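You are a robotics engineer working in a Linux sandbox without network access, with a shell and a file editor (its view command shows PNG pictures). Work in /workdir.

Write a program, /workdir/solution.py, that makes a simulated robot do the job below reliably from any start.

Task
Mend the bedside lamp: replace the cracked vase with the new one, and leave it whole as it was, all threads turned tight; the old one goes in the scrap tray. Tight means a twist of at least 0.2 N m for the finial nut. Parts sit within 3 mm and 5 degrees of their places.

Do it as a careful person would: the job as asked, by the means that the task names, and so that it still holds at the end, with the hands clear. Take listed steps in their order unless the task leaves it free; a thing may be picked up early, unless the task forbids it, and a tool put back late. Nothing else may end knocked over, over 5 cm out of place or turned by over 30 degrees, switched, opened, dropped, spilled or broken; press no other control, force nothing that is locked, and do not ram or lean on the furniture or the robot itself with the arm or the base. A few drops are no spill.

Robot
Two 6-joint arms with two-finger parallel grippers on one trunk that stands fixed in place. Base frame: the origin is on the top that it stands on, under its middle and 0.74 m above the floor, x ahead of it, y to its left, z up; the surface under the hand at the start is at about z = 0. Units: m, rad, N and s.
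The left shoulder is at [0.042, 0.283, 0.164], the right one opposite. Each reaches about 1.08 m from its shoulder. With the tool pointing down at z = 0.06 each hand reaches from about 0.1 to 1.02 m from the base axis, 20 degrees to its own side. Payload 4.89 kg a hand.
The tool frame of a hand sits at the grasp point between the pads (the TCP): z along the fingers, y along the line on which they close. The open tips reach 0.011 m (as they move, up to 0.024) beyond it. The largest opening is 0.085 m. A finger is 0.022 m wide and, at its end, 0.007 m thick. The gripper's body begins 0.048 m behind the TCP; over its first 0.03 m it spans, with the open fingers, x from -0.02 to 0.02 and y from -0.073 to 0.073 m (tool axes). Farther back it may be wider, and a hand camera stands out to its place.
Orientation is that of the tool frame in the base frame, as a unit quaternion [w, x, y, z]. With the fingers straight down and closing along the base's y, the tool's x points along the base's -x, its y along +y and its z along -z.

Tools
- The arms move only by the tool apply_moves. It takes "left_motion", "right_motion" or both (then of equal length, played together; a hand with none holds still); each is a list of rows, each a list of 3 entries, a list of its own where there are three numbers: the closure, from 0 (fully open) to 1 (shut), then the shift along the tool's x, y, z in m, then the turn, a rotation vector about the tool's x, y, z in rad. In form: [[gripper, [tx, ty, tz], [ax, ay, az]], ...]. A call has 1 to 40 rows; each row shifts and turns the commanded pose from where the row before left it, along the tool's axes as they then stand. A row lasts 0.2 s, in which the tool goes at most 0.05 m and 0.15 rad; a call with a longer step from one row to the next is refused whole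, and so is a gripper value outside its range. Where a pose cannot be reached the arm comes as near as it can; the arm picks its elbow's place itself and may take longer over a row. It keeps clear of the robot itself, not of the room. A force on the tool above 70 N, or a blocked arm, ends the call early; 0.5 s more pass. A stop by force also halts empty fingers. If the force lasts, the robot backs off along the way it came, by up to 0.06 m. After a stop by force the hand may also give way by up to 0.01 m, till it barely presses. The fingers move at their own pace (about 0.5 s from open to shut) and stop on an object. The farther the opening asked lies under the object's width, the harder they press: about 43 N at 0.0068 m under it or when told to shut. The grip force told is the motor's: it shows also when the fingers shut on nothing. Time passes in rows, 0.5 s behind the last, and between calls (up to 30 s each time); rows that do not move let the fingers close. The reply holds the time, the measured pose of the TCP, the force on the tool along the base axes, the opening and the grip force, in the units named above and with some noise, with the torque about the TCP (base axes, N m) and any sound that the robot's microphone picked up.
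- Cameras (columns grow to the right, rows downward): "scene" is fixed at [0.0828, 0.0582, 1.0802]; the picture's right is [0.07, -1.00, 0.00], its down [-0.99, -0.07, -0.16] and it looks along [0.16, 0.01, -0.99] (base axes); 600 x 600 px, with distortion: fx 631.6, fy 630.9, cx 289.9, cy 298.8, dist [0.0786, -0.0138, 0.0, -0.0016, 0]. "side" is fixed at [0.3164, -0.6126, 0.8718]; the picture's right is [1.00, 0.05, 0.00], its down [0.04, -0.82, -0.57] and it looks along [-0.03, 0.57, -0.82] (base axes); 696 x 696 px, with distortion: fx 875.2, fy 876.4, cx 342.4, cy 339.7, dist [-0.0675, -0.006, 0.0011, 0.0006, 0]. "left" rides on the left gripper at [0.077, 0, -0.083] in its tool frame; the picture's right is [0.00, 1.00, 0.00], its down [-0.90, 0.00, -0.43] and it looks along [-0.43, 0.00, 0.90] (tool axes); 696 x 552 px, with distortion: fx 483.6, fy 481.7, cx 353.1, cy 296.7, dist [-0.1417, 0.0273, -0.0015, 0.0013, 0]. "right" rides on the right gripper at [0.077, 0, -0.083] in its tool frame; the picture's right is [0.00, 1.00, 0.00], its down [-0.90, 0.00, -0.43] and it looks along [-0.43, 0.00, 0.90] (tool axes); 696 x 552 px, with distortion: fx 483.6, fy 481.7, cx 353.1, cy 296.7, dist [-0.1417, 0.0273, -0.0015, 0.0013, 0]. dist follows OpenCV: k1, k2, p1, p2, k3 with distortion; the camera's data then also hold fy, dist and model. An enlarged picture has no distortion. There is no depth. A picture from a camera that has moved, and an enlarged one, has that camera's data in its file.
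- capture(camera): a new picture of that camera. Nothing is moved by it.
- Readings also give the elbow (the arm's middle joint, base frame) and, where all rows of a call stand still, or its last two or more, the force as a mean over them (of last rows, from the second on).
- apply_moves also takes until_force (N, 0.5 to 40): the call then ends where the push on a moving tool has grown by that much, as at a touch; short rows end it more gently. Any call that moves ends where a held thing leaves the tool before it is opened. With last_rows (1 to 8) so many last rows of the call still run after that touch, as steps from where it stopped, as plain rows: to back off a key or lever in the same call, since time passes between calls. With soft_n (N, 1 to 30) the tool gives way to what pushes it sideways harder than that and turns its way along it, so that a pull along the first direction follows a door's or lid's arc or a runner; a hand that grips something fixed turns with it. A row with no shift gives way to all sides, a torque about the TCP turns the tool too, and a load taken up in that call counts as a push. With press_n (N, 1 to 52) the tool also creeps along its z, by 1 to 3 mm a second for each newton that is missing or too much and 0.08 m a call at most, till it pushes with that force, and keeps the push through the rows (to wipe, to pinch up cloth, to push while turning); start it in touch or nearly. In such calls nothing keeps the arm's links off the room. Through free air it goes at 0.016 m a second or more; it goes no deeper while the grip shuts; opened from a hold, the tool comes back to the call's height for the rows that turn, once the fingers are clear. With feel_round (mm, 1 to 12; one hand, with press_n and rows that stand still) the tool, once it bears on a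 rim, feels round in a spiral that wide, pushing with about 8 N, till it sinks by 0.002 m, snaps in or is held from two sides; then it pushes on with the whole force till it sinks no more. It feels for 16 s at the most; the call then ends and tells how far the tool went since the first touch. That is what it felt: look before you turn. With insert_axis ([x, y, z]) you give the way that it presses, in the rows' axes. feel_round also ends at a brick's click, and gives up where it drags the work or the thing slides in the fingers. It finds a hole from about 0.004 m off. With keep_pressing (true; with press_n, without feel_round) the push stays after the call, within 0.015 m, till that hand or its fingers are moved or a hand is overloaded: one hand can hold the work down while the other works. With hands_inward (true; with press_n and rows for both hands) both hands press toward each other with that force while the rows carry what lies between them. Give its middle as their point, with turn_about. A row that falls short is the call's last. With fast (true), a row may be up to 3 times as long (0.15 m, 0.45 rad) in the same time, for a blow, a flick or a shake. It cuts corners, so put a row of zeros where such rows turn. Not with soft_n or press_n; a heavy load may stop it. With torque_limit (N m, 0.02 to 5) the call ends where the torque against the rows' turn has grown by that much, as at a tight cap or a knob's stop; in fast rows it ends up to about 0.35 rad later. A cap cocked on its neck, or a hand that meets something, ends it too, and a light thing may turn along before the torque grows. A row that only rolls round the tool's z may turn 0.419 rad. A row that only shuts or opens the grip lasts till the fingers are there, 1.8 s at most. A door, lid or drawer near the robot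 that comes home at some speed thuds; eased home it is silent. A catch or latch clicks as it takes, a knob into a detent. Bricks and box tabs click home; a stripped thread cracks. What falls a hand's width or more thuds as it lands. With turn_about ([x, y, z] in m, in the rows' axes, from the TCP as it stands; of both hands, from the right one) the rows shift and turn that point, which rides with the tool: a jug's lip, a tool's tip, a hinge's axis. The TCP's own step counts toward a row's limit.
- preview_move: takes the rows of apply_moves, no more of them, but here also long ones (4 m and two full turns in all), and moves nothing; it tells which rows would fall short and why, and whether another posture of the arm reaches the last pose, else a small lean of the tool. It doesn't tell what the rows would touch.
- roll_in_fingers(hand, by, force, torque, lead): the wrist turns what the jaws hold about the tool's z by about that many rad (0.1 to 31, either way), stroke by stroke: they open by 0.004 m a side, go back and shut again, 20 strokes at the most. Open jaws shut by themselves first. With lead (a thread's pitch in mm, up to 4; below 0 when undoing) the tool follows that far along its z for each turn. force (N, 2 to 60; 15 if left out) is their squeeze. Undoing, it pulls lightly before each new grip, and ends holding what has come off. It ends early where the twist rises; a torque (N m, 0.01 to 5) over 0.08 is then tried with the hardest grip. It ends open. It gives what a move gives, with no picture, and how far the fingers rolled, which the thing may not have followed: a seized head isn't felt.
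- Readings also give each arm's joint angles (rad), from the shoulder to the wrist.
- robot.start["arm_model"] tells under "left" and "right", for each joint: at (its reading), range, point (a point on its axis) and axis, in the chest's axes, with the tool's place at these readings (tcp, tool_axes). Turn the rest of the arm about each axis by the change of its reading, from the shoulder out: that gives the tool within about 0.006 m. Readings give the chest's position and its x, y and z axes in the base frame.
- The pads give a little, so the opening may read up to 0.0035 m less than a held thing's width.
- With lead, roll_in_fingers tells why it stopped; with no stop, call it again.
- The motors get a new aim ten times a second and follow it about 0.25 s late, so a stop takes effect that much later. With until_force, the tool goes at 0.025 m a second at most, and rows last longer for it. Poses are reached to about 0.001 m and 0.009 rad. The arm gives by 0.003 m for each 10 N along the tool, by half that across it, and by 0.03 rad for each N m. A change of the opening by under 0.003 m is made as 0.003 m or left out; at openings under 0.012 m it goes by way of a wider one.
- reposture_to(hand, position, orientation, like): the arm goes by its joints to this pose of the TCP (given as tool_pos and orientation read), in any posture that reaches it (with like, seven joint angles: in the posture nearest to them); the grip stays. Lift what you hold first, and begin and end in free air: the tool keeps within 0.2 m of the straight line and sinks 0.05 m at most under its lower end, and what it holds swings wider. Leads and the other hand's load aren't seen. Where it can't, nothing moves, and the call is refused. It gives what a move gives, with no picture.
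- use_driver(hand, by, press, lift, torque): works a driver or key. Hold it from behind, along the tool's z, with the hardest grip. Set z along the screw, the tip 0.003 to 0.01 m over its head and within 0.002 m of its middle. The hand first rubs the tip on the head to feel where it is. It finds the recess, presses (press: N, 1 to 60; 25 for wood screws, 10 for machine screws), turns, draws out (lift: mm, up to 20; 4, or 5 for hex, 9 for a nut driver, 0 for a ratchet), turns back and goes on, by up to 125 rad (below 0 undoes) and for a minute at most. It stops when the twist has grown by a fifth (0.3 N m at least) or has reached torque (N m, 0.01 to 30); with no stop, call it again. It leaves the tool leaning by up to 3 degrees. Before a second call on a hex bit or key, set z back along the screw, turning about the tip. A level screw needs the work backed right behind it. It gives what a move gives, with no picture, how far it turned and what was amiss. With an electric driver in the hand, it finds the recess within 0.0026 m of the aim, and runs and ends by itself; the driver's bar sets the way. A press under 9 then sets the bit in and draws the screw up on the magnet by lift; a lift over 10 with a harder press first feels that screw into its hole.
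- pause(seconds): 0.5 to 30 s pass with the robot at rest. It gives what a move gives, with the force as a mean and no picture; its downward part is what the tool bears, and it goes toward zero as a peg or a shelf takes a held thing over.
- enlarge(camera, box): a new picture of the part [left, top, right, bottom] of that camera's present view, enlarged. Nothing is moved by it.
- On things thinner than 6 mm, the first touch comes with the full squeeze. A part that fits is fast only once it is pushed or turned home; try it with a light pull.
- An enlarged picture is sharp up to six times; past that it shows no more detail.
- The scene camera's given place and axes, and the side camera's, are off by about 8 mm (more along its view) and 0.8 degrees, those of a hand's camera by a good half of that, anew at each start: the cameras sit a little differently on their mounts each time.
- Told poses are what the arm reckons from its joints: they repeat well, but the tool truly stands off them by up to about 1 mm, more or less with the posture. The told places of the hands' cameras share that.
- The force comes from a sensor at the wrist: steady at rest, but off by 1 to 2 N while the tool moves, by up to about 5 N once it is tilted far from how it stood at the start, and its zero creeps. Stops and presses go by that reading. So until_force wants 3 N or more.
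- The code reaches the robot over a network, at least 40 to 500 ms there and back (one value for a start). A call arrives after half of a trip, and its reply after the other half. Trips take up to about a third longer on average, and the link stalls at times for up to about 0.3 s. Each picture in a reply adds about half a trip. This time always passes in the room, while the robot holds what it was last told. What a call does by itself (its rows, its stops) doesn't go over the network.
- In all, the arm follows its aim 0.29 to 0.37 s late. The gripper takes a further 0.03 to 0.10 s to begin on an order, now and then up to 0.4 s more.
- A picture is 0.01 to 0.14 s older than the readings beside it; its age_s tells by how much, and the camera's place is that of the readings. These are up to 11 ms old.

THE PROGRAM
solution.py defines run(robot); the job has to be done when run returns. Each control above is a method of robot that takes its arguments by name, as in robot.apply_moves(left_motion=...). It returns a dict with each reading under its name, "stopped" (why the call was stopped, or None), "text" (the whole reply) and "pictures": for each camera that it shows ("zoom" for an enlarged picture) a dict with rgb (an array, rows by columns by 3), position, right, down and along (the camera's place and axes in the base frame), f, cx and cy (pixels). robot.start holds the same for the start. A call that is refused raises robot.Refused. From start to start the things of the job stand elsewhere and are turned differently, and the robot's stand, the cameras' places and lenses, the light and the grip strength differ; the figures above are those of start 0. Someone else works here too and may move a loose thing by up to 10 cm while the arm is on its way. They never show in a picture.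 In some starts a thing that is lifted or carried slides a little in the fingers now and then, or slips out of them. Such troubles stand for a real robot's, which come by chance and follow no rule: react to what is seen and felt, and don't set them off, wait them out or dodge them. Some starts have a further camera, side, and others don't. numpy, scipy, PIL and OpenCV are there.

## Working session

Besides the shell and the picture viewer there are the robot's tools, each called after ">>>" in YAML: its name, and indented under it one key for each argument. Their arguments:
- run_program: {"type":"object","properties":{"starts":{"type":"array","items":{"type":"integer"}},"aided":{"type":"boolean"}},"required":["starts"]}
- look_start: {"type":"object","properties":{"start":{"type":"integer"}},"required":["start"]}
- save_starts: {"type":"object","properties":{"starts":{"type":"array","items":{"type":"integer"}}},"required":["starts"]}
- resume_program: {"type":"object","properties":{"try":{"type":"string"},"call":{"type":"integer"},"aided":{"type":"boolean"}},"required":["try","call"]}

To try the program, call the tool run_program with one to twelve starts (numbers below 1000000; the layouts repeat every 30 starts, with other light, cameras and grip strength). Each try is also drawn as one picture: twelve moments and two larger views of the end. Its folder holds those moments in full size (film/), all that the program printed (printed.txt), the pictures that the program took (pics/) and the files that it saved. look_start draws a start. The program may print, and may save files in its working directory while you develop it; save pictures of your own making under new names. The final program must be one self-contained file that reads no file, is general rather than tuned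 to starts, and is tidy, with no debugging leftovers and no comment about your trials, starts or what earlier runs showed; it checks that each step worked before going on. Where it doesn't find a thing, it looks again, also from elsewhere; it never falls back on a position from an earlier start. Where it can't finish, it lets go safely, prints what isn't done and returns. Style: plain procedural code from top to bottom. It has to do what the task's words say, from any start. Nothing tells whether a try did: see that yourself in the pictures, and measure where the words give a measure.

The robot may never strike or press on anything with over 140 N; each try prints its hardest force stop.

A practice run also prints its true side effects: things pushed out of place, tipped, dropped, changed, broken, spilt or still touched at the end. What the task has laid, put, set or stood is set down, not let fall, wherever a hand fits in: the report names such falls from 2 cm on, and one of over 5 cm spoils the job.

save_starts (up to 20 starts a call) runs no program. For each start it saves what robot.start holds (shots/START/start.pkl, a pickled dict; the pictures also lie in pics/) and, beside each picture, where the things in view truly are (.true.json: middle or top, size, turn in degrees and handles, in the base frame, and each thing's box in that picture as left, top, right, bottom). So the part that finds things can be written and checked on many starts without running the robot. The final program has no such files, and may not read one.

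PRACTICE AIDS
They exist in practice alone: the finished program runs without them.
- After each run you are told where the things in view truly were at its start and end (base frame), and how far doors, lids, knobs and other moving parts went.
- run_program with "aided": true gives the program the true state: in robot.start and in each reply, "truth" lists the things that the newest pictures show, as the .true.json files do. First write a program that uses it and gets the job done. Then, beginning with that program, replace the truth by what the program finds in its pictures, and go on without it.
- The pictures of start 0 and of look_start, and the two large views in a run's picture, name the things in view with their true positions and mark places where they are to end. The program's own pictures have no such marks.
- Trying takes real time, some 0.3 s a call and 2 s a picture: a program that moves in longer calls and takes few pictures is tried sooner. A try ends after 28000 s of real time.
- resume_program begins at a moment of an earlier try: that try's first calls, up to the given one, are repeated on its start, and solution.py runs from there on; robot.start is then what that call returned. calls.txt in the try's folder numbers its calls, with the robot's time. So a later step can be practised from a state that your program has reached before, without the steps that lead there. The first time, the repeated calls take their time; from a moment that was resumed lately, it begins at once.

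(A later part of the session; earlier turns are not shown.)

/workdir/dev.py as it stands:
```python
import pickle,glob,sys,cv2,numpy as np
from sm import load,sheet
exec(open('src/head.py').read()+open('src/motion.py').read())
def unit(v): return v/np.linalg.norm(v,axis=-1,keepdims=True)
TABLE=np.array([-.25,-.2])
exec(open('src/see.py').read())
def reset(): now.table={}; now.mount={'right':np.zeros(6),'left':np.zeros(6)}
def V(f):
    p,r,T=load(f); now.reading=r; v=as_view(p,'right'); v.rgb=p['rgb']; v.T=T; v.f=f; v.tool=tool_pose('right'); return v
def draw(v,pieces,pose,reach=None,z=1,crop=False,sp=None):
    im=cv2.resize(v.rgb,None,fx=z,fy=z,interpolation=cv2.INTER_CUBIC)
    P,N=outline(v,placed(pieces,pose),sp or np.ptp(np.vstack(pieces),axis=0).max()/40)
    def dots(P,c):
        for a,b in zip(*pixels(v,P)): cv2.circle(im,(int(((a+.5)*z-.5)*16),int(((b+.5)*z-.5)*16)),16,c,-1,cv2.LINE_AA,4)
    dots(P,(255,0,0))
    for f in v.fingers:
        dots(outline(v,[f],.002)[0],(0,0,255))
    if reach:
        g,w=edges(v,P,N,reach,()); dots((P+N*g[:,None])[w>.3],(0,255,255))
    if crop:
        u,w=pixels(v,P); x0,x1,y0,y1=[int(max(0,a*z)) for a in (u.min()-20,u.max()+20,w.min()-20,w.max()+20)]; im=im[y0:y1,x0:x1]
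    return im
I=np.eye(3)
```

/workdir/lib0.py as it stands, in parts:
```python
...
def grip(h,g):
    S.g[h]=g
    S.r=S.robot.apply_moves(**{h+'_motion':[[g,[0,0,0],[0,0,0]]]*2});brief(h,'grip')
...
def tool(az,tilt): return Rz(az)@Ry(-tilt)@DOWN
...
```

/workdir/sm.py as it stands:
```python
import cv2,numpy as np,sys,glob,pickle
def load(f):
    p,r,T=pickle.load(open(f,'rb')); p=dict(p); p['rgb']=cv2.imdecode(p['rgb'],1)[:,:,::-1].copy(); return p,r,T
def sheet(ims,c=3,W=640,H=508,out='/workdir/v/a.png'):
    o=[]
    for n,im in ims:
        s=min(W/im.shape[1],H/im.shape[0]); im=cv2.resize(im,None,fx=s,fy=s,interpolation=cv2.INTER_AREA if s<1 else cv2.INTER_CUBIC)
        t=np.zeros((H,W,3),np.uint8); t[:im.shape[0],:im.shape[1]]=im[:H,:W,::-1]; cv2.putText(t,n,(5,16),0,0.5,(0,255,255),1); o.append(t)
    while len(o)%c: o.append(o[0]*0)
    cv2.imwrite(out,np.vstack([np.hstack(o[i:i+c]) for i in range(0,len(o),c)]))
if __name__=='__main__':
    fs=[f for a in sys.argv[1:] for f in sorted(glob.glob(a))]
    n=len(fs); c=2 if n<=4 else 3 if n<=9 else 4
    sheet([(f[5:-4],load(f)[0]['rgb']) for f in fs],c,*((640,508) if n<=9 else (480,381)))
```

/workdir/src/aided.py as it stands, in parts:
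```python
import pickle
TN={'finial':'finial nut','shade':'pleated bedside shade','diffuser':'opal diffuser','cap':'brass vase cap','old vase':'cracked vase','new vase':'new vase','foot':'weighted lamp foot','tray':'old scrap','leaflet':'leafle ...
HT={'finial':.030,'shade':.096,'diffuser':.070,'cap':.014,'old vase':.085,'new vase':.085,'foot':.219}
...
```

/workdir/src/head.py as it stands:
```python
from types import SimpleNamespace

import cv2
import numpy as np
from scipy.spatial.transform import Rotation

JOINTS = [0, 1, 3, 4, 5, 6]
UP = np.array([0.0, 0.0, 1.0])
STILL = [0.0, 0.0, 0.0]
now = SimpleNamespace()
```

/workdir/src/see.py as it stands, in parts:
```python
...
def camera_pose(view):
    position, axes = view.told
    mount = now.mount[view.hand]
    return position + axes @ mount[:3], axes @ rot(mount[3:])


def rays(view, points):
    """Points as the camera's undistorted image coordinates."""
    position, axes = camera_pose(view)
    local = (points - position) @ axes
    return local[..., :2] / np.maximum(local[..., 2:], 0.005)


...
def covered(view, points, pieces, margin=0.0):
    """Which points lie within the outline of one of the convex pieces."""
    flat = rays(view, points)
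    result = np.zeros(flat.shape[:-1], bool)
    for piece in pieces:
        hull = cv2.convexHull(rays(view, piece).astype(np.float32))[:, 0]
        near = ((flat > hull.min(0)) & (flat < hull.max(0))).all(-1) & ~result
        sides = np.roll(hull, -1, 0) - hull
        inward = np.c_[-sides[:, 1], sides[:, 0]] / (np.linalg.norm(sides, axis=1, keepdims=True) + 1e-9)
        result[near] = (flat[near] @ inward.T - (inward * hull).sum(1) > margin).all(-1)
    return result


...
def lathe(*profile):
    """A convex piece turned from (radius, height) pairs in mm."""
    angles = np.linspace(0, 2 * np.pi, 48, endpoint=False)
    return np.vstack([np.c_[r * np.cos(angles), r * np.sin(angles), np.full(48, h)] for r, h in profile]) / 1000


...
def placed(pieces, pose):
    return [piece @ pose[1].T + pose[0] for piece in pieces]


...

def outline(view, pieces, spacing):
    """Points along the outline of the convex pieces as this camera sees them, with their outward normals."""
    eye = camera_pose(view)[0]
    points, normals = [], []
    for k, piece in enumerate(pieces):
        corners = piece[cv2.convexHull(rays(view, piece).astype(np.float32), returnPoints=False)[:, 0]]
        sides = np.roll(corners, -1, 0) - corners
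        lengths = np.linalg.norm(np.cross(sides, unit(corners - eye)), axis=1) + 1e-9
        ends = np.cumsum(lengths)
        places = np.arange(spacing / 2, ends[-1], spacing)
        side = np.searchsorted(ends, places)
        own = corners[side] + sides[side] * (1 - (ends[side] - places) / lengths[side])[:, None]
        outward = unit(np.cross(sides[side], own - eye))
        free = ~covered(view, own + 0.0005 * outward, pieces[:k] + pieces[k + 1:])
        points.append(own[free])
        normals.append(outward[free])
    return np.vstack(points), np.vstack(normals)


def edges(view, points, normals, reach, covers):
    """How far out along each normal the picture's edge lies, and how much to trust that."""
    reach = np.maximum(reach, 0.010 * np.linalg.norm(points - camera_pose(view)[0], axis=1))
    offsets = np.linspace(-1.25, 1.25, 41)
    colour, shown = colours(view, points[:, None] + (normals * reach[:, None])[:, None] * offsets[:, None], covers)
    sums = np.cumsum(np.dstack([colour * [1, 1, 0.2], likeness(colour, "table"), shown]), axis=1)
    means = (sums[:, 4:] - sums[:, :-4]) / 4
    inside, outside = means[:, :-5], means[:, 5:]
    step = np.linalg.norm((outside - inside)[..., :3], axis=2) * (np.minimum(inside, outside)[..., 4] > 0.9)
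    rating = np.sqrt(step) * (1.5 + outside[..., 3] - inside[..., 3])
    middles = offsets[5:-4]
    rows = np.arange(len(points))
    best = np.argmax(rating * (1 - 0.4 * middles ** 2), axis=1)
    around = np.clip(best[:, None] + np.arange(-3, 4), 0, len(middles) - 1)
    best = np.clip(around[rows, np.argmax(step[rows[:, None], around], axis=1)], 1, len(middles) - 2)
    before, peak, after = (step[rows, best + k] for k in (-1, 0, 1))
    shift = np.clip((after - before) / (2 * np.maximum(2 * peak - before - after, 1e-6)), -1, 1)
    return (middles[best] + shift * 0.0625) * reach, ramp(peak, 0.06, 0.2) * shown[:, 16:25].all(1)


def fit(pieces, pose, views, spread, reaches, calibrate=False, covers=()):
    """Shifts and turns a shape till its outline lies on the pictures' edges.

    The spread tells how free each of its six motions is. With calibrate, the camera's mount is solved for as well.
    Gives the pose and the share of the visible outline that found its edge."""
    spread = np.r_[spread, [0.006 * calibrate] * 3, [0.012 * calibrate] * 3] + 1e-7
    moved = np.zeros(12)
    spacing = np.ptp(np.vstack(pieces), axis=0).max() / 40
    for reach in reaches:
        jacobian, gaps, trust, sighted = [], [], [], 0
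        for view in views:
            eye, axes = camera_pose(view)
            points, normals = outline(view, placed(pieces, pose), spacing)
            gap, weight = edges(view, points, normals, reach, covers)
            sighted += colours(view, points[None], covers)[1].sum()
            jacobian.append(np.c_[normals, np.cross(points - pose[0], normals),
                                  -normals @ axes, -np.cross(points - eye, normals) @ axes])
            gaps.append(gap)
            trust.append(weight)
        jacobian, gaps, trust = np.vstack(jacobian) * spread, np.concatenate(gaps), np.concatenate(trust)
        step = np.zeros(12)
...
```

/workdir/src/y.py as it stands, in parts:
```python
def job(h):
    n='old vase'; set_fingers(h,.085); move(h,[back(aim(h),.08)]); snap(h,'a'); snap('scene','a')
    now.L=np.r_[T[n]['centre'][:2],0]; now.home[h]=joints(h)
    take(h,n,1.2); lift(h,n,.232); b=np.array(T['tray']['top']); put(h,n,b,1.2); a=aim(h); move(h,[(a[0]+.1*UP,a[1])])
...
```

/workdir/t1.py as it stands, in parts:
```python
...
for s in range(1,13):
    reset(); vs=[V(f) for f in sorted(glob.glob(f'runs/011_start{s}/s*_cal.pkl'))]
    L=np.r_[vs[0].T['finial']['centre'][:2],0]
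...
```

View /workdir/v/a.png

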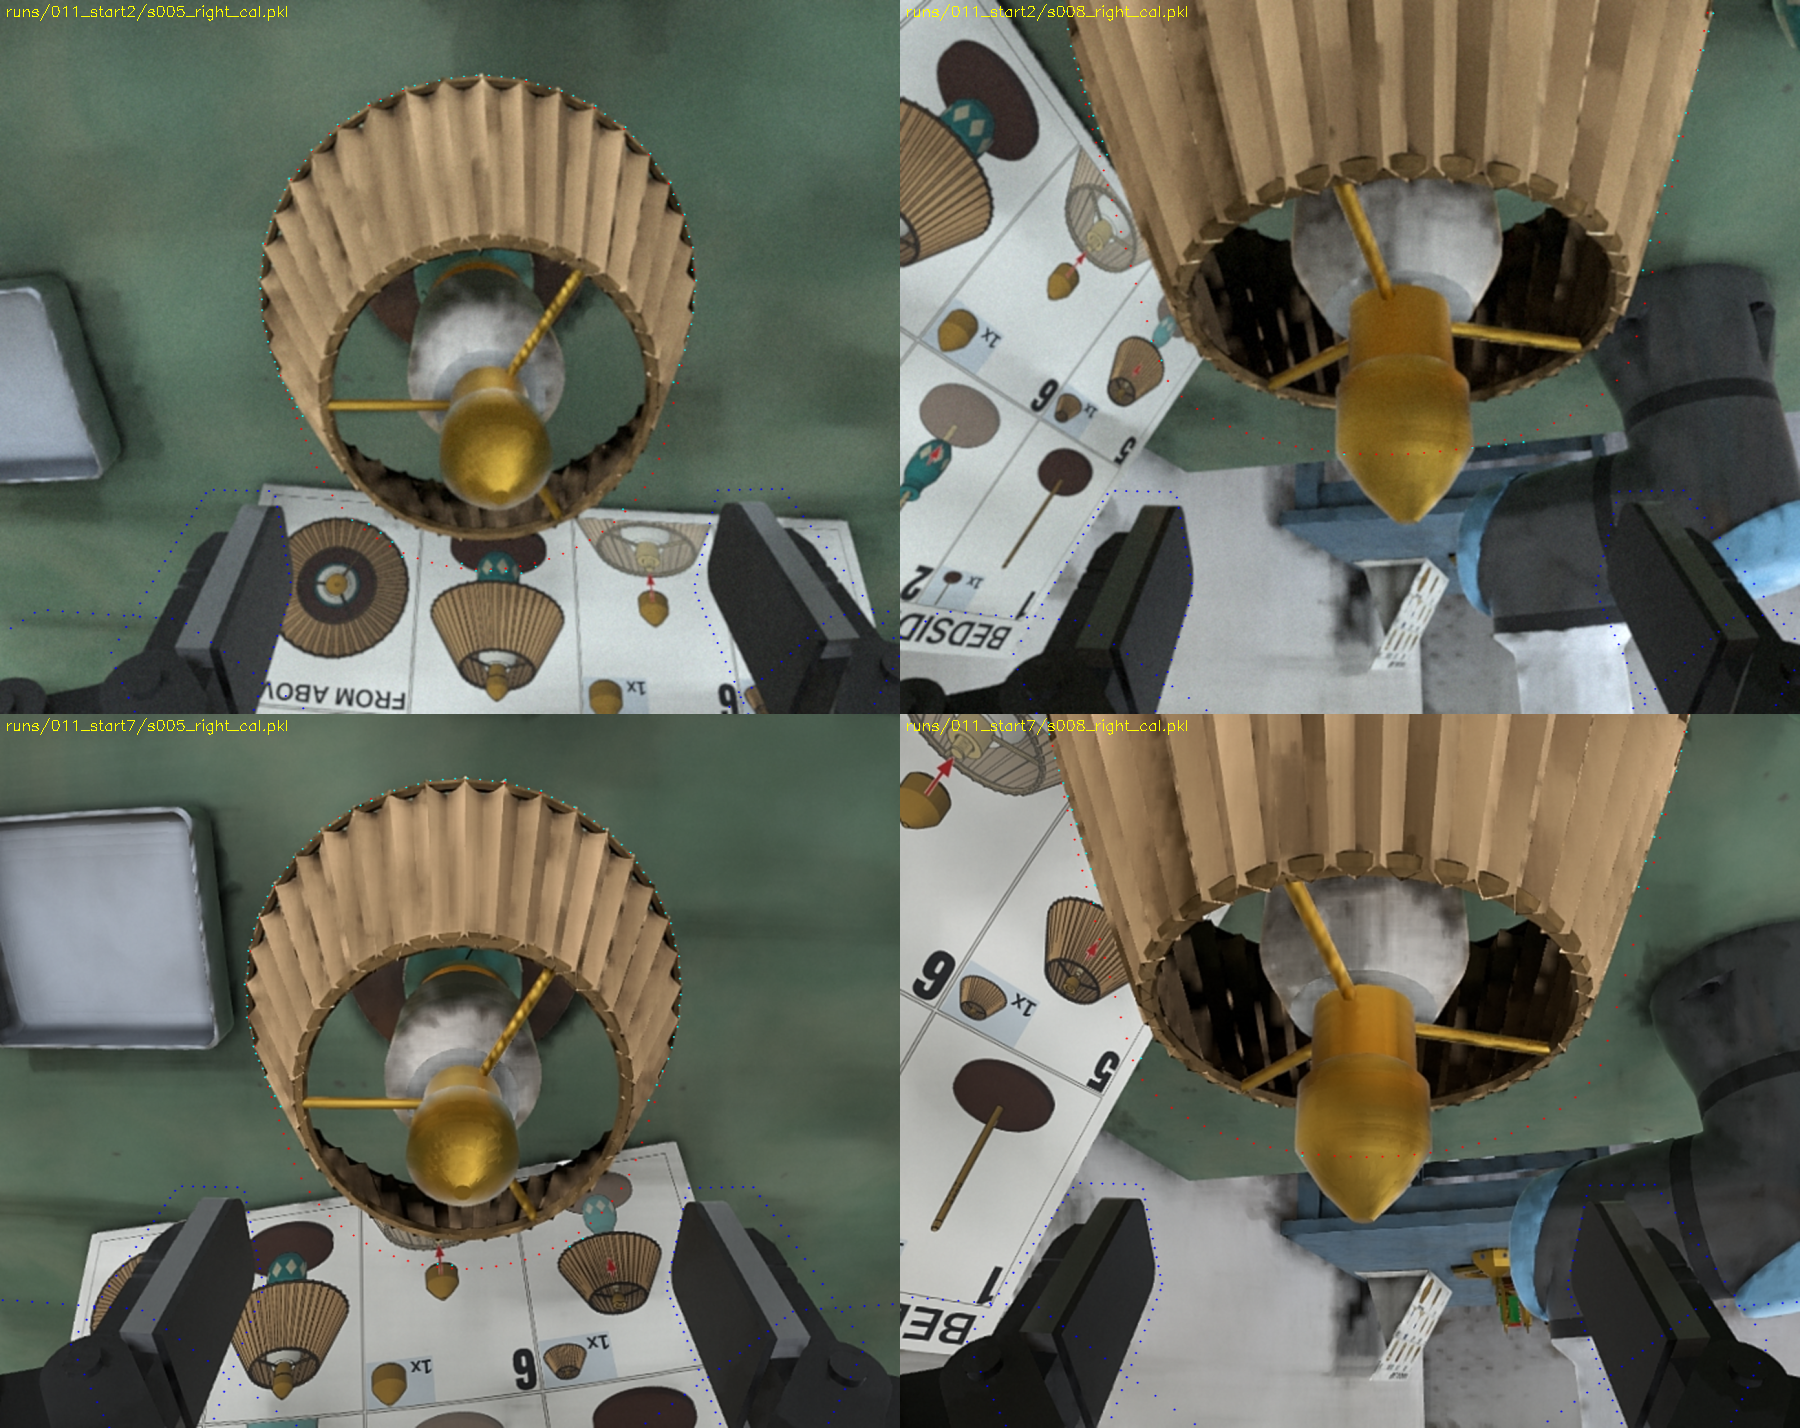

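```bash
cd /workdir && cat > prof.py <<'E'
from dev import *
import re
PR={'shade':[(87,1),(46,83)],'finial':[(10.5,0),(13.5,4),(13.5,13),(9,22),(2,30)],'cap':[(21,0),(21,8),(11,14)],
 'diffuser':[(16,0),(24,12),(24,58),(16,70)],'vase':[(18,0),(26,15),(28.5,32),(24,52),(15.5,72),(18.5,85)],'foot':[(66,0),(66,14),(55,21),(15,24)],'rod':[(5,24),(5,219)],'hub':[(11,80),(11,96)]}
try: PR=pickle.load(open('v/prof.pkl','rb'))[0]
except: pass
HT={'finial':.030,'shade':.096,'diffuser':.070,'cap':.014,'old vase':.085,'new vase':.085,'foot':.219}
def shape(k):
    p=PR[k]
    if k=='vase': n=int(np.argmin([r for r,h in p[2:]]))+2; return [lathe(*p[:n+1]),lathe(*p[n:])],[0,n]
    return [lathe(*p)],[0]
def tpose(T,n):
    b=np.array(T[n]['centre'])-[0,0,HT[n]/2]
    for z in (0,.004,.024,.109,.113,.123,.209):
        if abs(b[2]-z)<.0011: b[2]=z; return b,I
def items(v):
    T=v.T; tag=v.f.split('_right_')[1][:-4]; out=[]
    L=np.r_[T['foot']['centre'][:2],0] if 'foot' in T else None
    if tag=='cal': return [('shade','shade',tpose(T,'shade'),[]),('finial','shade',(tpose(T,'shade')[0]+[0,0,.096],I),[])]
    m=re.match('(pre|put|on)_(.*)',tag)
    if not m: return []
    n=m.group(2).replace('vase',' vase'); k='vase' if 'vase' in n else n; p=tpose(T,n)
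    if p is None or T[n]['tilt']>0: return []
    if p[0][2]==0 or (k=='vase' and p[0][2]>.01) or (n in('cap','diffuser')): out.append((k,n,p,[]))
    if k=='shade' and tag!='on_shade' and p[0][2]==0: out.append(('hub',n,p,[]))
    if L is not None and tag in('on_newvase','on_cap','pre_oldvase','pre_cap') and p[0][2]>.01:
        cov=placed(shape('vase')[0],(L+[0,0,.024],I))+(placed(shape('cap')[0],p) if n=='cap' else [])
        out+=[('foot','foot',(L,I),cov),('rod','foot',(L,I),cov)]
    return out
def outl(view,pieces,spacing):
    eye=camera_pose(view)[0]; R=[]
    for k,piece in enumerate(pieces):
        idx=cv2.convexHull(rays(view,piece).astype(np.float32),returnPoints=False)[:,0]; corners=piece[idx]
        sides=np.roll(corners,-1,0)-corners; lengths=np.linalg.norm(np.cross(sides,unit(corners-eye)),axis=1)+1e-9
        ends=np.cumsum(lengths); places=np.arange(spacing/2,ends[-1],spacing); side=np.searchsorted(ends,places); t=1-(ends[side]-places)/lengths[side]
        own=corners[side]+sides[side]*t[:,None]; o=unit(np.cross(sides[side],own-eye)); free=~covered(view,own+.0005*o,pieces[:k]+pieces[k+1:])
        R+=[(own[i],o[i],k,idx[side[i]],idx[(side[i]+1)%len(idx)],t[i]) for i in np.flatnonzero(free)]
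    return R
if __name__=='__main__':
    data=[];M={};OFF={}
    for s in range(1,13):
        reset(); vs=[V(f) for f in sorted(glob.glob(f'runs/011_start{s}/s*_right_*.pkl')) if re.search('cal|pre_|put_|on_',f)]
        L=np.r_[vs[0].T['finial']['centre'][:2],0]
        fit(shape('shade')[0],(L+.113*UP,I),vs[:4],[.02,.02,0,0,0,0],[.012,.008,.005,.003,.002],True); M[s]=now.mount['right']
        for v in vs:
            v.colour=v.colour.astype(np.float16); del v.rgb
            for it in items(v): data.append((s,v,it))
    for reach in eval(sys.argv[1]):
        col={};sig=[];cur=[]
        def C(key,sg,c=0):
            if key not in col: col[key]=len(col); sig.append(sg); cur.append(c)
            return col[key]
        rows=[];g_=[];w_=[];kk=[]
        for s,v,(k,n,p,cov) in data:
            now.mount['right']=M[s]; key=(s,n,*np.round(p[0][:2],4)); off=OFF.setdefault(key,np.zeros(2)); pose=(p[0]+np.r_[off,0],I)
            pcs,first=shape(k); R=outl(v,placed(pcs,pose),.002 if k not in('shade','foot') else .006)
            P=np.array([r[0] for r in R]); N=np.array([r[1] for r in R]); c16=v.colour; v.colour=c16.astype(np.float32); g,w=edges(v,P,N,reach,cov); v.colour=c16; eye,ax=camera_pose(v)
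            cm=[C(('m',s,i),.006 if i<3 else .012,M[s][i]) for i in range(6)]; co=[C(('o',key,i),.0006,off[i]) for i in range(2)]
            Jm=np.c_[-N@ax,-np.cross(P-eye,N)@ax]
            for i in np.flatnonzero(w>.1):
                _,nn,pi,a,b,t=R[i]; r=list(zip(cm,Jm[i]))+list(zip(co,nn[:2]))
                for ix,ww in((a,1-t),(b,t)):
                    ring=ix//48+first[pi]; an=ix%48*2*np.pi/48; fixed=PR[k][ring][1] in(0,) or (k in('vase','cap','diffuser','finial','hub','rod') and ring==len(PR[k])-1) or (k,ring) in(('rod',0),('hub',0))
                    r+=[(C(('r',k,ring),.001),ww*(nn[0]*np.cos(an)+nn[1]*np.sin(an))),(C(('h',k,ring),1e-7 if fixed else .001),ww*nn[2])]
                rows.append(r); g_.append(g[i]); w_.append(w[i]); kk.append(k)
        import scipy.sparse as sp
        J=sp.csr_matrix(([x for r in rows for _,x in r],([i for i,r in enumerate(rows) for _ in r],[c for r in rows for c,_ in r])),shape=(len(rows),len(col)))
        sig=np.array(sig); J=J@sp.diags(sig); g=np.array(g_); w=np.array(w_); x=np.zeros(len(col)); kk=np.array(kk)
        for sc in reach*np.array([1,.7,.5,.35,.25,.25]):
            W=w/(1+((g-J@x)/sc)**2)**2/(3*sc)**2
            x=np.linalg.solve((J.T@sp.diags(W)@J).toarray()+np.eye(len(col)),J.T@(W*g)-np.array(cur)/sig)
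        res=g-J@x; x*=sig
        for key,i in col.items():
            if key[0]=='m': M[key[1]][key[2]]+=x[i]
            elif key[0]=='o': OFF[key[1]][key[2]]+=x[i]
            else:
                q=list(PR[key[1]][key[2]]); q[key[0]=='h']+=x[i]*1000*(abs(x[i])>1e-6); PR[key[1]][key[2]]=tuple(q)
        print(reach,{k:round(np.median(np.abs(res[kk==k]))*1000,2) for k in PR},'off',np.round(np.std(list(OFF.values()),0)*1000,2))
    for k in PR: print(k,[(round(float(a),1),round(float(b),1)) for a,b in PR[k]])
    for s in M: print(s,np.round(M[s]*1000,1))
    pickle.dump((PR,M,OFF),open('v/prof.pkl','wb'))
E
time python3 prof.py "[.005,.004,.003,.003,.002,.002,.0015,.0015]"
```

```text
0.005 {'shade': np.float64(0.27), 'finial': np.float64(0.36), 'cap': np.float64(0.2), 'diffuser': np.float64(0.2), 'vase': np.float64(0.75), 'foot': np.float64(0.2), 'rod': np.float64(0.12), 'hub': np.float64(0.43)} off [0.15 0.13]
0.004 {'shade': np.float64(0.27), 'finial': np.float64(0.36), 'cap': np.float64(0.18), 'diffuser': np.float64(0.16), 'vase': np.float64(0.68), 'foot': np.float64(0.18), 'rod': np.float64(0.12), 'hub': np.float64(0.35)} off [0.18 0.14]
0.003 {'shade': np.float64(0.28), 'finial': np.float64(0.33), 'cap': np.float64(0.15), 'diffuser': np.float64(0.14), 'vase': np.float64(0.6), 'foot': np.float64(0.18), 'rod': np.float64(0.13), 'hub': np.float64(0.33)} off [0.2  0.16]
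0.003 {'shade': np.float64(0.27), 'finial': np.float64(0.33), 'cap': np.float64(0.16), 'diffuser': np.float64(0.14), 'vase': np.float64(0.55), 'foot': np.float64(0.18), 'rod': np.float64(0.12), 'hub': np.float64(0.32)} off [0.2  0.16]
0.002 {'shade': np.float64(0.27), 'finial': np.float64(0.3), 'cap': np.float64(0.13), 'diffuser': np.float64(0.13), 'vase': np.float64(0.46), 'foot': np.float64(0.17), 'rod': np.float64(0.14), 'hub': np.float64(0.26)} off [0.22 0.17]
0.002 {'shade': np.float64(0.27), 'finial': np.float64(0.29), 'cap': np.float64(0.13), 'diffuser': np.float64(0.12), 'vase': np.float64(0.43), 'foot': np.float64(0.17), 'rod': np.float64(0.14), 'hub': np.float64(0.27)} off [0.22 0.18]
0.0015 {'shade': np.float64(0.27), 'finial': np.float64(0.26), 'cap': np.float64(0.13), 'diffuser': np.float64(0.12), 'vase': np.float64(0.39), 'foot': np.float64(0.17), 'rod': np.float64(0.17), 'hub': np.float64(0.26)} off [0.23 0.19]
0.0015 {'shade': np.float64(0.27), 'finial': np.float64(0.26), 'cap': np.float64(0.12), 'diffuser': np.float64(0.12), 'vase': np.float64(0.39), 'foot': np.float64(0.17), 'rod': np.float64(0.16), 'hub': np.float64(0.25)} off [0.23 0.19]
shade [(86.3, 3.0), (48.0, 82.3)]
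finial [(10.1, 0.0), (12.6, 6.4), (13.4, 13.6), (10.1, 21.1), (1.1, 30.0)]
cap [(20.3, 0.0), (20.9, 8.9), (11.0, 14.0)]
diffuser [(16.1, 0.0), (24.1, 14.3), (24.1, 55.9), (16.3, 70.0)]
vase [(15.6, 0.0), (26.2, 12.2), (27.4, 33.3), (26.7, 47.6), (15.4, 69.2), (17.3, 85.0)]
foot [(65.3, 0.0), (65.8, 11.5), (54.5, 20.0), (15.0, 24.0)]
rod [(4.2, 24.0), (4.6, 219.0)]
hub [(11.3, 80.0), (11.6, 96.0)]
1 [-3.5 -4.7 -2.9 -3.5  0.4  2.6]
2 [-9.5 -3.4 -2.7 -3.5  5.   3.1]
3 [1.  0.9 2.4 2.2 3.7 1.7]
4 [-3.2 -5.1  0.9  2.   5.   6.8]
5 [ 2.3 -0.9 -4.6 -1.6 -0.5 -1.1]
6 [-2.5 -1.1 -0.5 -5.3  0.7  1.3]
7 [-0.7  0.5 -2.5 -4.5 -5.4 -6. ]
8 [ 5.1 -1.2 10.3 -6.4  8.4  6.7]
9 [ 1.5 -6.   1.5 -5.1  7.  -1.1]
10 [ 5.  -4.3  2.   0.8  3.1 -7.3]
11 [-3.2 -2.7 -1.8  0.   2.2  2.6]
12 [ 2.7  1.5 10.9 -8.8  4.1  0.3]
real	0m21.649s
user	0m21.139s
sys	0m0.618s
```

```bash
cd /workdir && cat > t2.py <<'E'
from prof import *
_,M,OFF=pickle.load(open('v/prof.pkl','rb'))
ims=[]
for s,tag,k in [(3,'on_newvase','vase'),(4,'pre_newvase','vase'),(3,'pre_oldvase','vase'),(2,'s008_right_cal','finial'),(3,'on_newvase','foot'),(3,'on_cap','rod'),(5,'pre_shade','hub'),(2,'s005_right_cal','shade')]:
    reset(); now.mount['right']=M[s]; v=V(sorted(glob.glob(f'runs/011_start{s}/*{tag}.pkl'))[-1])
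    for kk,n,p,cov in items(v):
        if kk==k: ims.append((tag,draw(v,shape(k)[0],(p[0]+np.r_[OFF[(s,n,*np.round(p[0][:2],4))],0],I),None,3,True,.001)))
sheet(ims,4,480,640)
E
python3 t2.py
```

```text
(no output)
```

View /workdir/v/a.png

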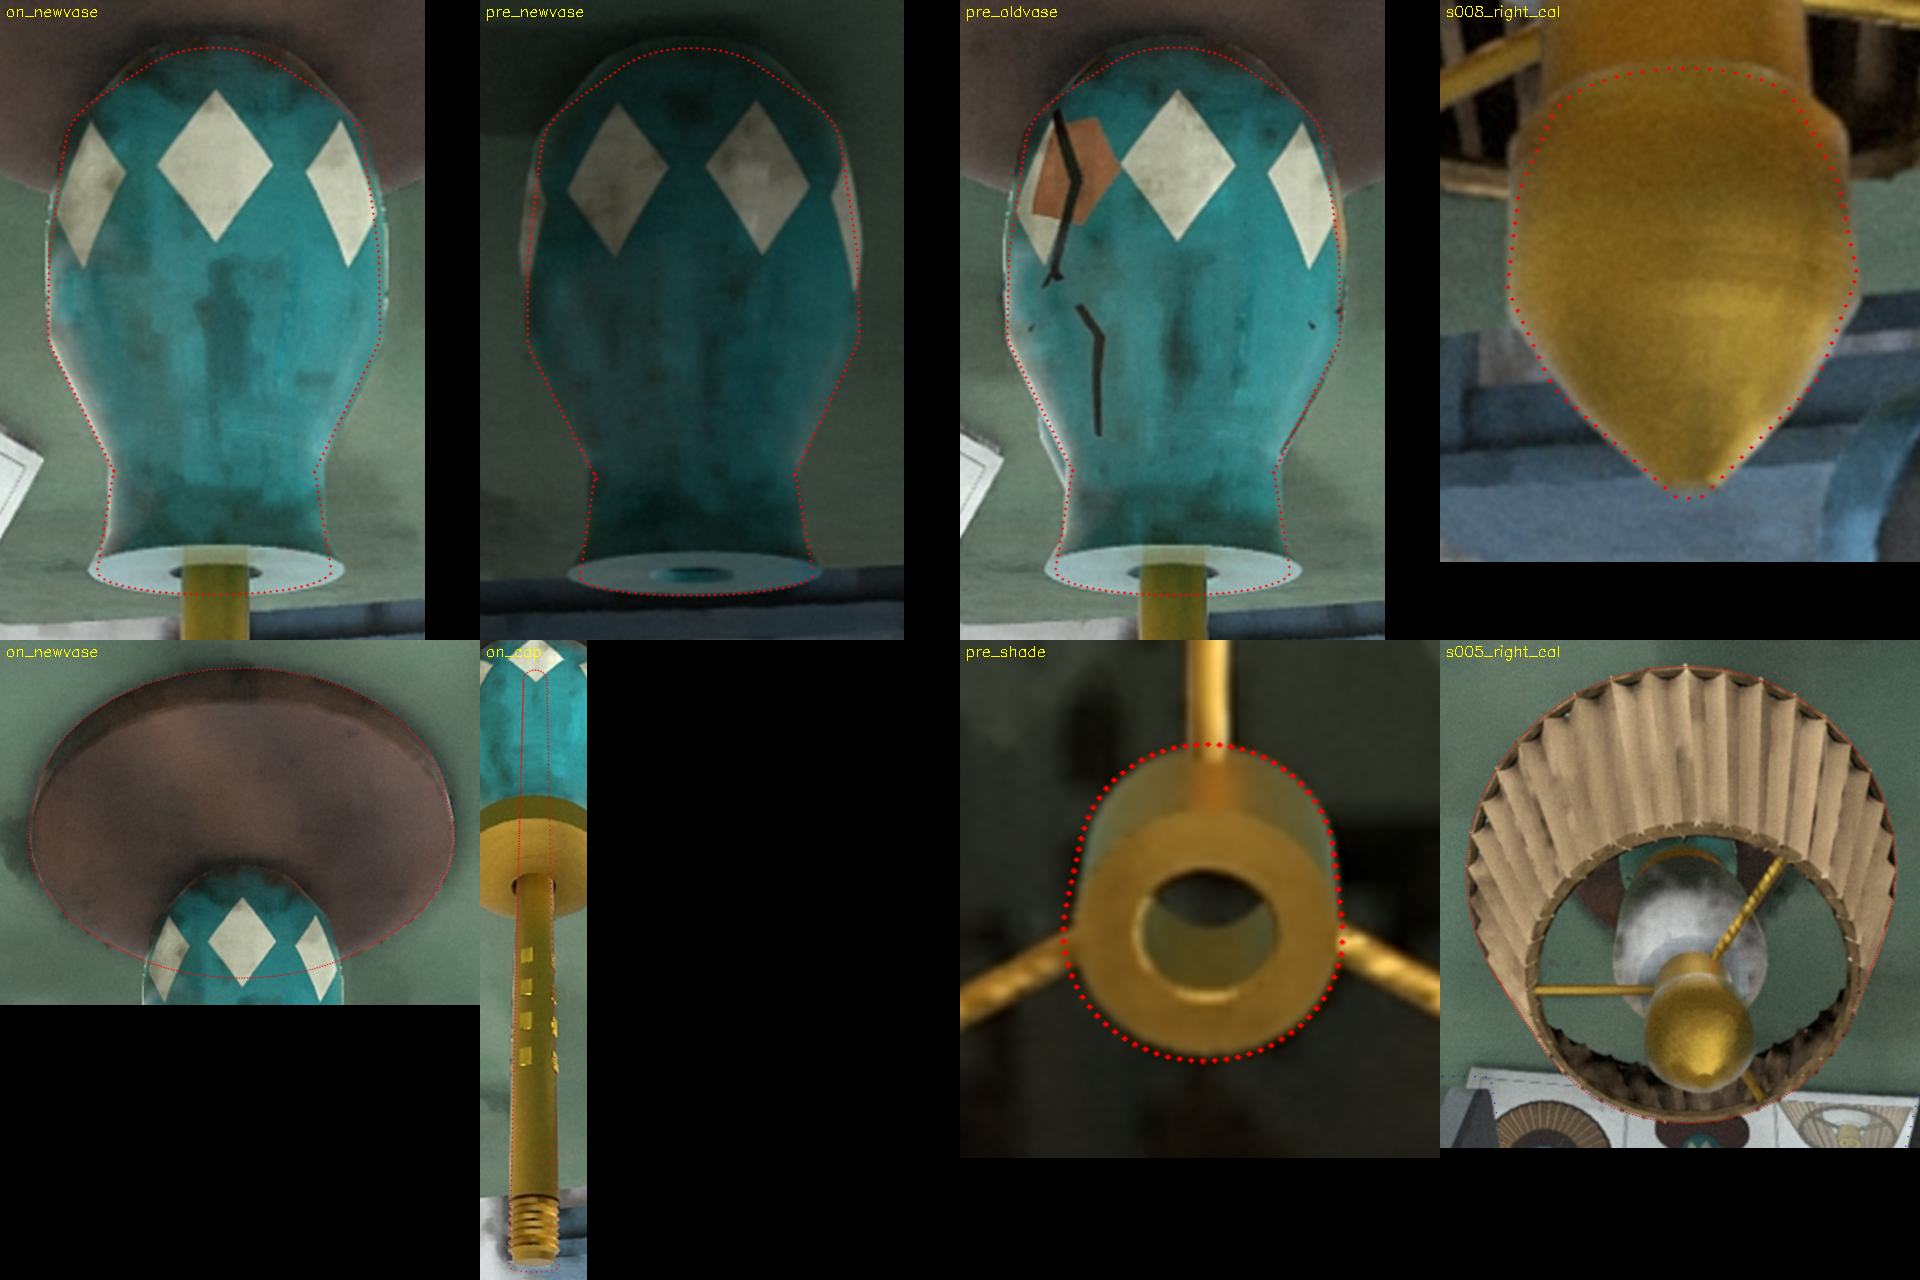

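```bash
cd /workdir && python3 - <<'E'
import pickle
PR,M,OFF=pickle.load(open('v/prof.pkl','rb'))
PR['vase']=[(17.3,0),(25.5,13),(28.3,32),(26.3,48),(16.3,68),(15.8,78),(18.5,85)]
PR['finial']=[(10.5,0),(13.2,3),(13.4,14),(9,23),(1.5,30)]
PR['hub']=[(11,80),(11,96)];PR['rod']=[(4.8,24),(4.8,218)]
pickle.dump((PR,M,OFF),open('v/prof.pkl','wb'))
E
sed -i 's/colour \* \[1, 1, 0.2\]/colour * [1, 1, 0.3]/' src/see.py
python3 - <<'E'
s=open('/workdir/prof.py').read()
s=s.replace("n=int(np.argmin([r for r,h in p[2:]]))+2; return [lathe(*p[:n+1]),lathe(*p[n:])],[0,n]","return [lathe(*p[:5]),lathe(*p[4:6]),lathe(*p[5:])],[0,4,5]")
s=s.replace("[.012,.008,.005,.003,.002],True); M[s]=now.mount['right']","[.012,.008,.005,.003,.002],True); M[s]=pickle.load(open('v/prof.pkl','rb'))[1][s]")
open('/workdir/prof.py','w').write(s)
E
python3 prof.py "[.002,.002,.002,.0015,.0015,.0015]" | tail -21 | sed 's/np.float64//g'
```

```text
0.0015 {'shade': (0.26), 'finial': (0.33), 'cap': (0.13), 'diffuser': (0.1), 'vase': (0.31), 'foot': (0.16), 'rod': (0.15), 'hub': (0.22)} off [0.24 0.2 ]
shade [(86.5, 2.7), (48.4, 81.8)]
finial [(11.9, 0.0), (12.2, 3.9), (13.5, 15.8), (9.7, 21.7), (1.5, 30.0)]
cap [(20.4, 0.0), (21.0, 8.8), (11.0, 14.0)]
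diffuser [(16.2, 0.0), (24.1, 14.2), (24.1, 55.9), (16.3, 70.0)]
vase [(15.6, 0.0), (26.1, 11.9), (27.5, 32.1), (26.9, 47.4), (16.2, 67.7), (16.0, 79.6), (18.9, 85.0)]
foot [(65.5, 0.0), (65.9, 11.2), (54.5, 19.8), (15.0, 24.0)]
rod [(4.2, 24.0), (4.7, 218.0)]
hub [(11.3, 80.0), (11.5, 96.0)]
1 [-3.6 -4.9 -3.3 -4.2  0.5  2.6]
2 [-9.3 -3.3 -3.  -2.2  4.4  3.7]
3 [1.1 0.8 1.9 2.  3.4 1.7]
4 [-3.2 -5.2  0.6  1.9  5.   6.9]
5 [ 2.2 -0.9 -4.9 -1.4  0.2 -1.6]
6 [-2.6 -1.  -0.7 -4.5  0.9  1.3]
7 [-0.6  0.3 -2.9 -4.8 -5.9 -5.8]
8 [ 5.1 -1.1 10.1 -5.5  8.3  6.8]
9 [ 1.5 -6.1  1.2 -5.1  6.8 -0.9]
10 [ 4.9 -4.2  1.7  1.6  3.4 -7.7]
11 [-3.2 -2.9 -2.1 -0.1  2.3  2.7]
12 [ 2.8  1.5 10.6 -8.3  3.9  0.3]
```

```bash
cd /workdir && python3 - <<'E'
s=open('src/see.py').read()
s=s.replace('''    for k, piece in enumerate(pieces):
        corners''','''    for piece in pieces:
        corners''')
s=s.replace('''        outward = unit(np.cross(sides[side], own - eye))
        free = ~covered(view, own + 0.0005 * outward, pieces[:k] + pieces[k + 1:])
        points.append(own[free])
        normals.append(outward[free])
''','''        points.append(own)
        normals.append(unit(np.cross(sides[side], own - eye)))
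''')
s=s.replace('''    spacing = np.ptp(np.vstack(pieces), axis=0).max() / 40
''','').replace("outline(view, placed(pieces, pose), spacing)","outline(view, placed(pieces, pose))").replace("def outline(view, pieces, spacing):","def outline(view, pieces):")
s=s.replace("        places = np.arange(spacing / 2, ends[-1], spacing)\n","        places = np.linspace(0, ends[-1], int(250 * np.sqrt(ends[-1])), endpoint=False)\n")
open('src/see.py','w').write(s)
s=open('dev.py').read()
s=s.replace(",sp or np.ptp(np.vstack(pieces),axis=0).max()/40)",")").replace("[f],.002)","[f])")
s+='''
SHAPE={'shade':[lathe((86.5,2.7),(48.4,82))],'hub':[lathe((11.3,80),(11.4,96))],'finial':[lathe((11.5,0),(13,4),(13.5,15.5),(9.7,21.7),(1.5,30))],'cap':[lathe((20.5,0),(21,8.8),(11,14))],
'diffuser':[lathe((16.2,0),(24.1,14.2),(24.1,55.9),(16.2,70))],'vase':[lathe((16.5,0),(26,12),(27.8,32),(26.8,47.5),(16.2,68)),lathe((16,79.5),(18.8,85))],'foot':[lathe((65.6,0),(65.8,11.3),(54.5,19.8),(15,24))],'rod':[lathe((4.6,24),(4.7,218))]}
HT={'finial':.030,'shade':.096,'diffuser':.070,'cap':.014,'old vase':.085,'new vase':.085,'foot':.219}
def tbase(T,n): return np.array(T[n]['centre'])-[0,0,HT[n]/2]
'''
open('dev.py','w').write(s)
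E
cat > t3.py <<'E'
from dev import *
import re,time
_,M,OFF=pickle.load(open('v/prof.pkl','rb'))
rng=np.random.default_rng(0); E={}
LAMP=placed(SHAPE['shade'],(.113*UP,I))+placed(SHAPE['finial'],(.209*UP,I))
for s in range(1,13):
    reset(); vs=[V(f) for f in sorted(glob.glob(f'runs/011_start{s}/s*_cal.pkl'))]
    L=np.r_[vs[0].T['finial']['centre'][:2],0]; t0=time.time()
    pose,m=fit(LAMP[:1],(L+[.004,-.004,0],I),vs[:4],[.02,.02,0,0,0,0],[.014,.010,.006],True)
    pose,m=fit(LAMP,pose,vs,[.02,.02,0,0,0,0],[.004,.003,.002,.0015,.0015],True)
    print(s,np.round((pose[0]-L)*1000,1)[:2],round(m,2),'mount err',np.round((now.mount['right']-M[s])*1000,1),round(time.time()-t0,1))
    for f in sorted(glob.glob(f'runs/011_start{s}/s*_right_p[ru]*.pkl')):
        n=f.split('_')[-1][:-4].replace('vase',' vase'); v=V(f); b=tbase(v.T,n); k='vase' if 'vase' in n else n
        if abs(b[2])>.002 or v.T[n]['tilt']: continue
        b[2]=0; pcs=SHAPE[k]+(SHAPE['hub'] if k=='shade' else [])
        p,m=fit(pcs,(b+np.r_[rng.uniform(-.005,.005,2),0],I),[v],[.02,.02,0,0,0,0],[.008,.005,.003,.002,.0015])
        R=v.tool[1]; fw=unit(np.cross(R[:,1],UP)); E.setdefault(k,[]).append([(p[0]-b)@fw*1000,(p[0]-b)@R[:,1]*1000,m])
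for k,e in E.items(): e=np.array(e); print(k,len(e),'mean',e.mean(0).round(2),'std',e.std(0).round(2),'max',np.abs(e).max(0).round(2),'minmatch',e[:,2].min().round(2))
E
python3 t3.py
```

```text
1 [-0.2  0.5] 0.81 mount err [ 0.1 -0.3 -0.3 -1.8  0.2  0.3] 0.1
2 [0.4 0.4] 0.75 mount err [-0.4  0.2 -0.  -0.4  1.  -3.1] 0.1
3 [-0.7  0.6] 0.82 mount err [ 0.3 -0.5 -0.5 -2.5  1.  -1.8] 0.1
4 [-0.3 -0.1] 0.83 mount err [-0.1  0.2 -0.   1.4  0.8  0.2] 0.1
5 [-0.2 -0.1] 0.78 mount err [-0.  -0.6 -0.3 -2.4  0.4  0.6] 0.1
6 [-0.4  0. ] 0.81 mount err [ 0.1 -0.1 -0.1 -0.8 -0.   0.8] 0.1
7 [-0.4  0.3] 0.81 mount err [-0.   0.  -0.1 -0.3  0.3 -0.9] 0.1
8 [-0.1 -0. ] 0.68 mount err [-0.1  0.3  0.2  1.4  0.5  1.1] 0.1
9 [-0.1  0.1] 0.71 mount err [-0.1 -0.1 -0.3 -1.3  0.2  1.6] 0.1
10 [-0.3  0.3] 0.76 mount err [ 0.  -0.8 -0.4 -3.9  0.4 -2.7] 0.1
11 [ 0.4 -0.2] 0.81 mount err [-0.2  0.1  0.   0.8 -0.  -1.5] 0.1
12 [-0.1 -0.5] 0.79 mount err [-0.4 -0.8 -0.5 -3.6  2.6 -1.6] 0.1
finial 18 mean [0.74 0.12 0.5 ] std [0.29 0.49 0.03] max [1.35 1.08 0.54] minmatch 0.44
shade 18 mean [-0.14  0.16  0.78] std [0.38 0.58 0.07] max [0.93 1.11 0.87] minmatch 0.63
diffuser 18 mean [0.05 0.26 0.37] std [0.7  0.45 0.11] max [2.27 1.08 0.61] minmatch 0.21
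cap 17 mean [-0.16 -0.1   0.92] std [0.52 0.52 0.04] max [0.88 1.   0.97] minmatch 0.85
vase 7 mean [-0.29 -0.18  0.26] std [1.25 0.4  0.1 ] max [2.4  0.72 0.38] minmatch 0.15
```

```bash
cd /workdir && mkdir -p old && cp src/*.py old/ && cat > src/motion.py <<'E'


# ---------------------------------------------------------------- geometry
# A hand's pose is [x, y, z, azimuth, tilt]: the fingers lean by the tilt from straight down toward the azimuth and
# close along a level line. A thing's pose is (the middle of its bottom, its axes).

def rot(vector):
    return Rotation.from_rotvec(vector).as_matrix()


def rotvec(matrix):
    return Rotation.from_matrix(matrix).as_rotvec()


def unit(v):
    return v / np.linalg.norm(v, axis=-1, keepdims=True)


def wrap(angle, period=2 * np.pi):
    return (angle + period / 2) % period - period / 2


def ramp(value, low, high):
    return np.clip((value - low) / (high - low), 0, 1)


def heading(azimuth):
    return np.stack([np.cos(azimuth), np.sin(azimuth), 0 * azimuth], -1)


def attitude(azimuth, tilt):
    ahead, sin, cos = heading(azimuth), np.sin(tilt)[..., None], np.cos(tilt)[..., None]
    return np.stack([-cos * ahead - sin * UP, np.cross(UP, ahead), sin * ahead - cos * UP], -1)


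def frame(pose):
    return pose[..., :3], attitude(pose[..., 3], pose[..., 4])


def shifted(pose, shift):
    return pose + np.r_[shift, 0, 0]


def at_height(pose, height):
    return shifted(pose, (height - pose[2]) * UP)


def backed(pose, distance):
    return shifted(pose, -distance * frame(pose)[1][:, 2])


def chained(outer, inner):
    return outer[0] + outer[1] @ inner[0], outer[1] @ inner[1]


def relative(outer, pose):
    return outer[1].T @ (pose[0] - outer[0]), outer[1].T @ pose[1]


def in_steps(path, stride, turn):
    """The poses of a path after its first, with more between them."""
    poses = []
    for start, end in zip(path, path[1:]):
        count = max(np.linalg.norm((end - start)[:3]) / stride, np.linalg.norm((end - start)[3:]) / turn, 1)
        poses += list(np.linspace(start, end, int(np.ceil(count)) + 1)[1:])
    return np.array(poses)


# ---------------------------------------------------------------- moving

def tool_frame(hand):
    w, x, y, z = now.reading[hand + "_orientation"]
    return np.array(now.reading[hand + "_tool_pos"]), Rotation.from_quat([x, y, z, w]).as_matrix()


def where(hand):
    position, axes = tool_frame(hand)
    angles = now.reading[hand + "_joint angles"]
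    rough = SIDE[hand] * (angles[0] - angles[-1])
    azimuth = rough + wrap(np.arctan2(-axes[0, 1], axes[1, 1]) - rough)
    return np.r_[position, azimuth, np.arctan2(axes[:, 2] @ heading(azimuth), -axes[2, 2])]


def closure(opening):
    return float(np.clip(1 - opening / 0.085, 0, 1))


def as_rows(hand, poses):
    last, rows = tool_frame(hand), []
    for pose in poses:
        shift, turn = relative(last, frame(pose))
        rows.append([now.grip[hand], shift.tolist(), rotvec(turn).tolist()])
        last = frame(pose)
    return rows


def play(hand, rows, **options):
    """Plays the rows; tells whether they ran to their end."""
    for first in range(0, len(rows), 40):
        now.reading = now.robot.apply_moves(**{hand + "_motion": rows[first:first + 40]}, **options)
        now.grip[hand] = rows[first:first + 40][-1][0]
        if now.reading["stopped"] or "out of reach" in now.reading["text"]:
            return False
    return True


def move(hand, path, stride=0.04, **options):
    return play(hand, as_rows(hand, in_steps([where(hand), *path], stride, 0.13)), **options)


def settle(hand, pose):
    """Takes out what is left between the tool and the pose after a move."""
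    for _ in range(3):
        gap = pose - where(hand)
        if np.linalg.norm(gap[:3]) < 0.0005 and np.abs(gap[3:]).max() < 0.006:
            break
        move(hand, [pose - 0.25 * gap])


def set_fingers(hand, opening):
    play(hand, [[closure(opening), STILL, STILL]] * 2)


def reachable(hand, path):
    poses = in_steps([where(hand), *path], 0.3, 0.9)
    return "short" not in now.robot.preview_move(**{hand + "_motion": as_rows(hand, poses)})["text"]
E
cat > src/head.py <<'E'
from types import SimpleNamespace

import cv2
import numpy as np
from scipy.spatial import cKDTree
from scipy.spatial.transform import Rotation

UP = np.array([0.0, 0.0, 1.0])
STILL = [0.0, 0.0, 0.0]
SIDE = {"right": 1, "left": -1}
now = SimpleNamespace()
E
cat > src/collect.py <<'E'
import pickle
TN={'finial':'finial nut','shade':'pleated bedside shade','diffuser':'opal diffuser','cap':'brass vase cap','old vase':'cracked vase','new vase':'new vase','foot':'weighted lamp foot','tray':'old scrap','leaflet':'leaflet'}
T={}
def upd(r):
    for t in r.get('truth') or []:
        for k,v in TN.items():
            if t['name']==v: T[k]=t
def snap(cam,tag):
    r=now.robot.capture(camera=cam); upd(r); now.n+=1
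    p=dict(r['pictures'][cam]); p['rgb']=cv2.imencode('.png',p['rgb'][:,:,::-1])[1]
    pickle.dump((p,{k:v for k,v in now.reading.items() if k not in('pictures','text')},dict(T)),open('s%03d_%s_%s.pkl'%(now.n,cam,tag.replace(' ','')),'wb'))
def go(p):
    p=np.array(p,float)
    if not reachable('right',[p]): print('unreachable',p); return False
    if not move('right',[p]): print('stop',p)
    return True
def run(robot):
    now.robot=robot; now.reading=robot.start; now.grip={'left':0.,'right':0.}; now.n=0; T.clear(); upd(robot.start); h='right'
    move('left',[np.r_[np.array([.06,.42,.47])+.52*heading(a),a-.25,0] for a in (.3,.8,1.3,1.8)])
    for p in ([.46,-.38,.48,0,-.4],[.36,-.1,.5,0,-.4],[.30,.2,.5,.6,-.4]): go(p); snap(h,'survey')
    L=np.r_[T['finial']['centre'][:2],0]
    v=np.array(T['new vase']['centre'])
    if go([v[0],v[1],.3,1.0,-.3]): snap(h,'top')
    go([*L[:2],.36,-1.2,0])
    for az in (-1.4,.1,1.6,3.1): go([*L[:2],.27,az,0]); snap(h,'cal')
    go([*L[:2],.3,1.3,0]); go([L[0]-.01,L[1]-.04,.27,1.3,.68]); snap(h,'cal')
E
cat src/head.py src/motion.py src/collect.py > solution.py
```

```text
(no output)
```

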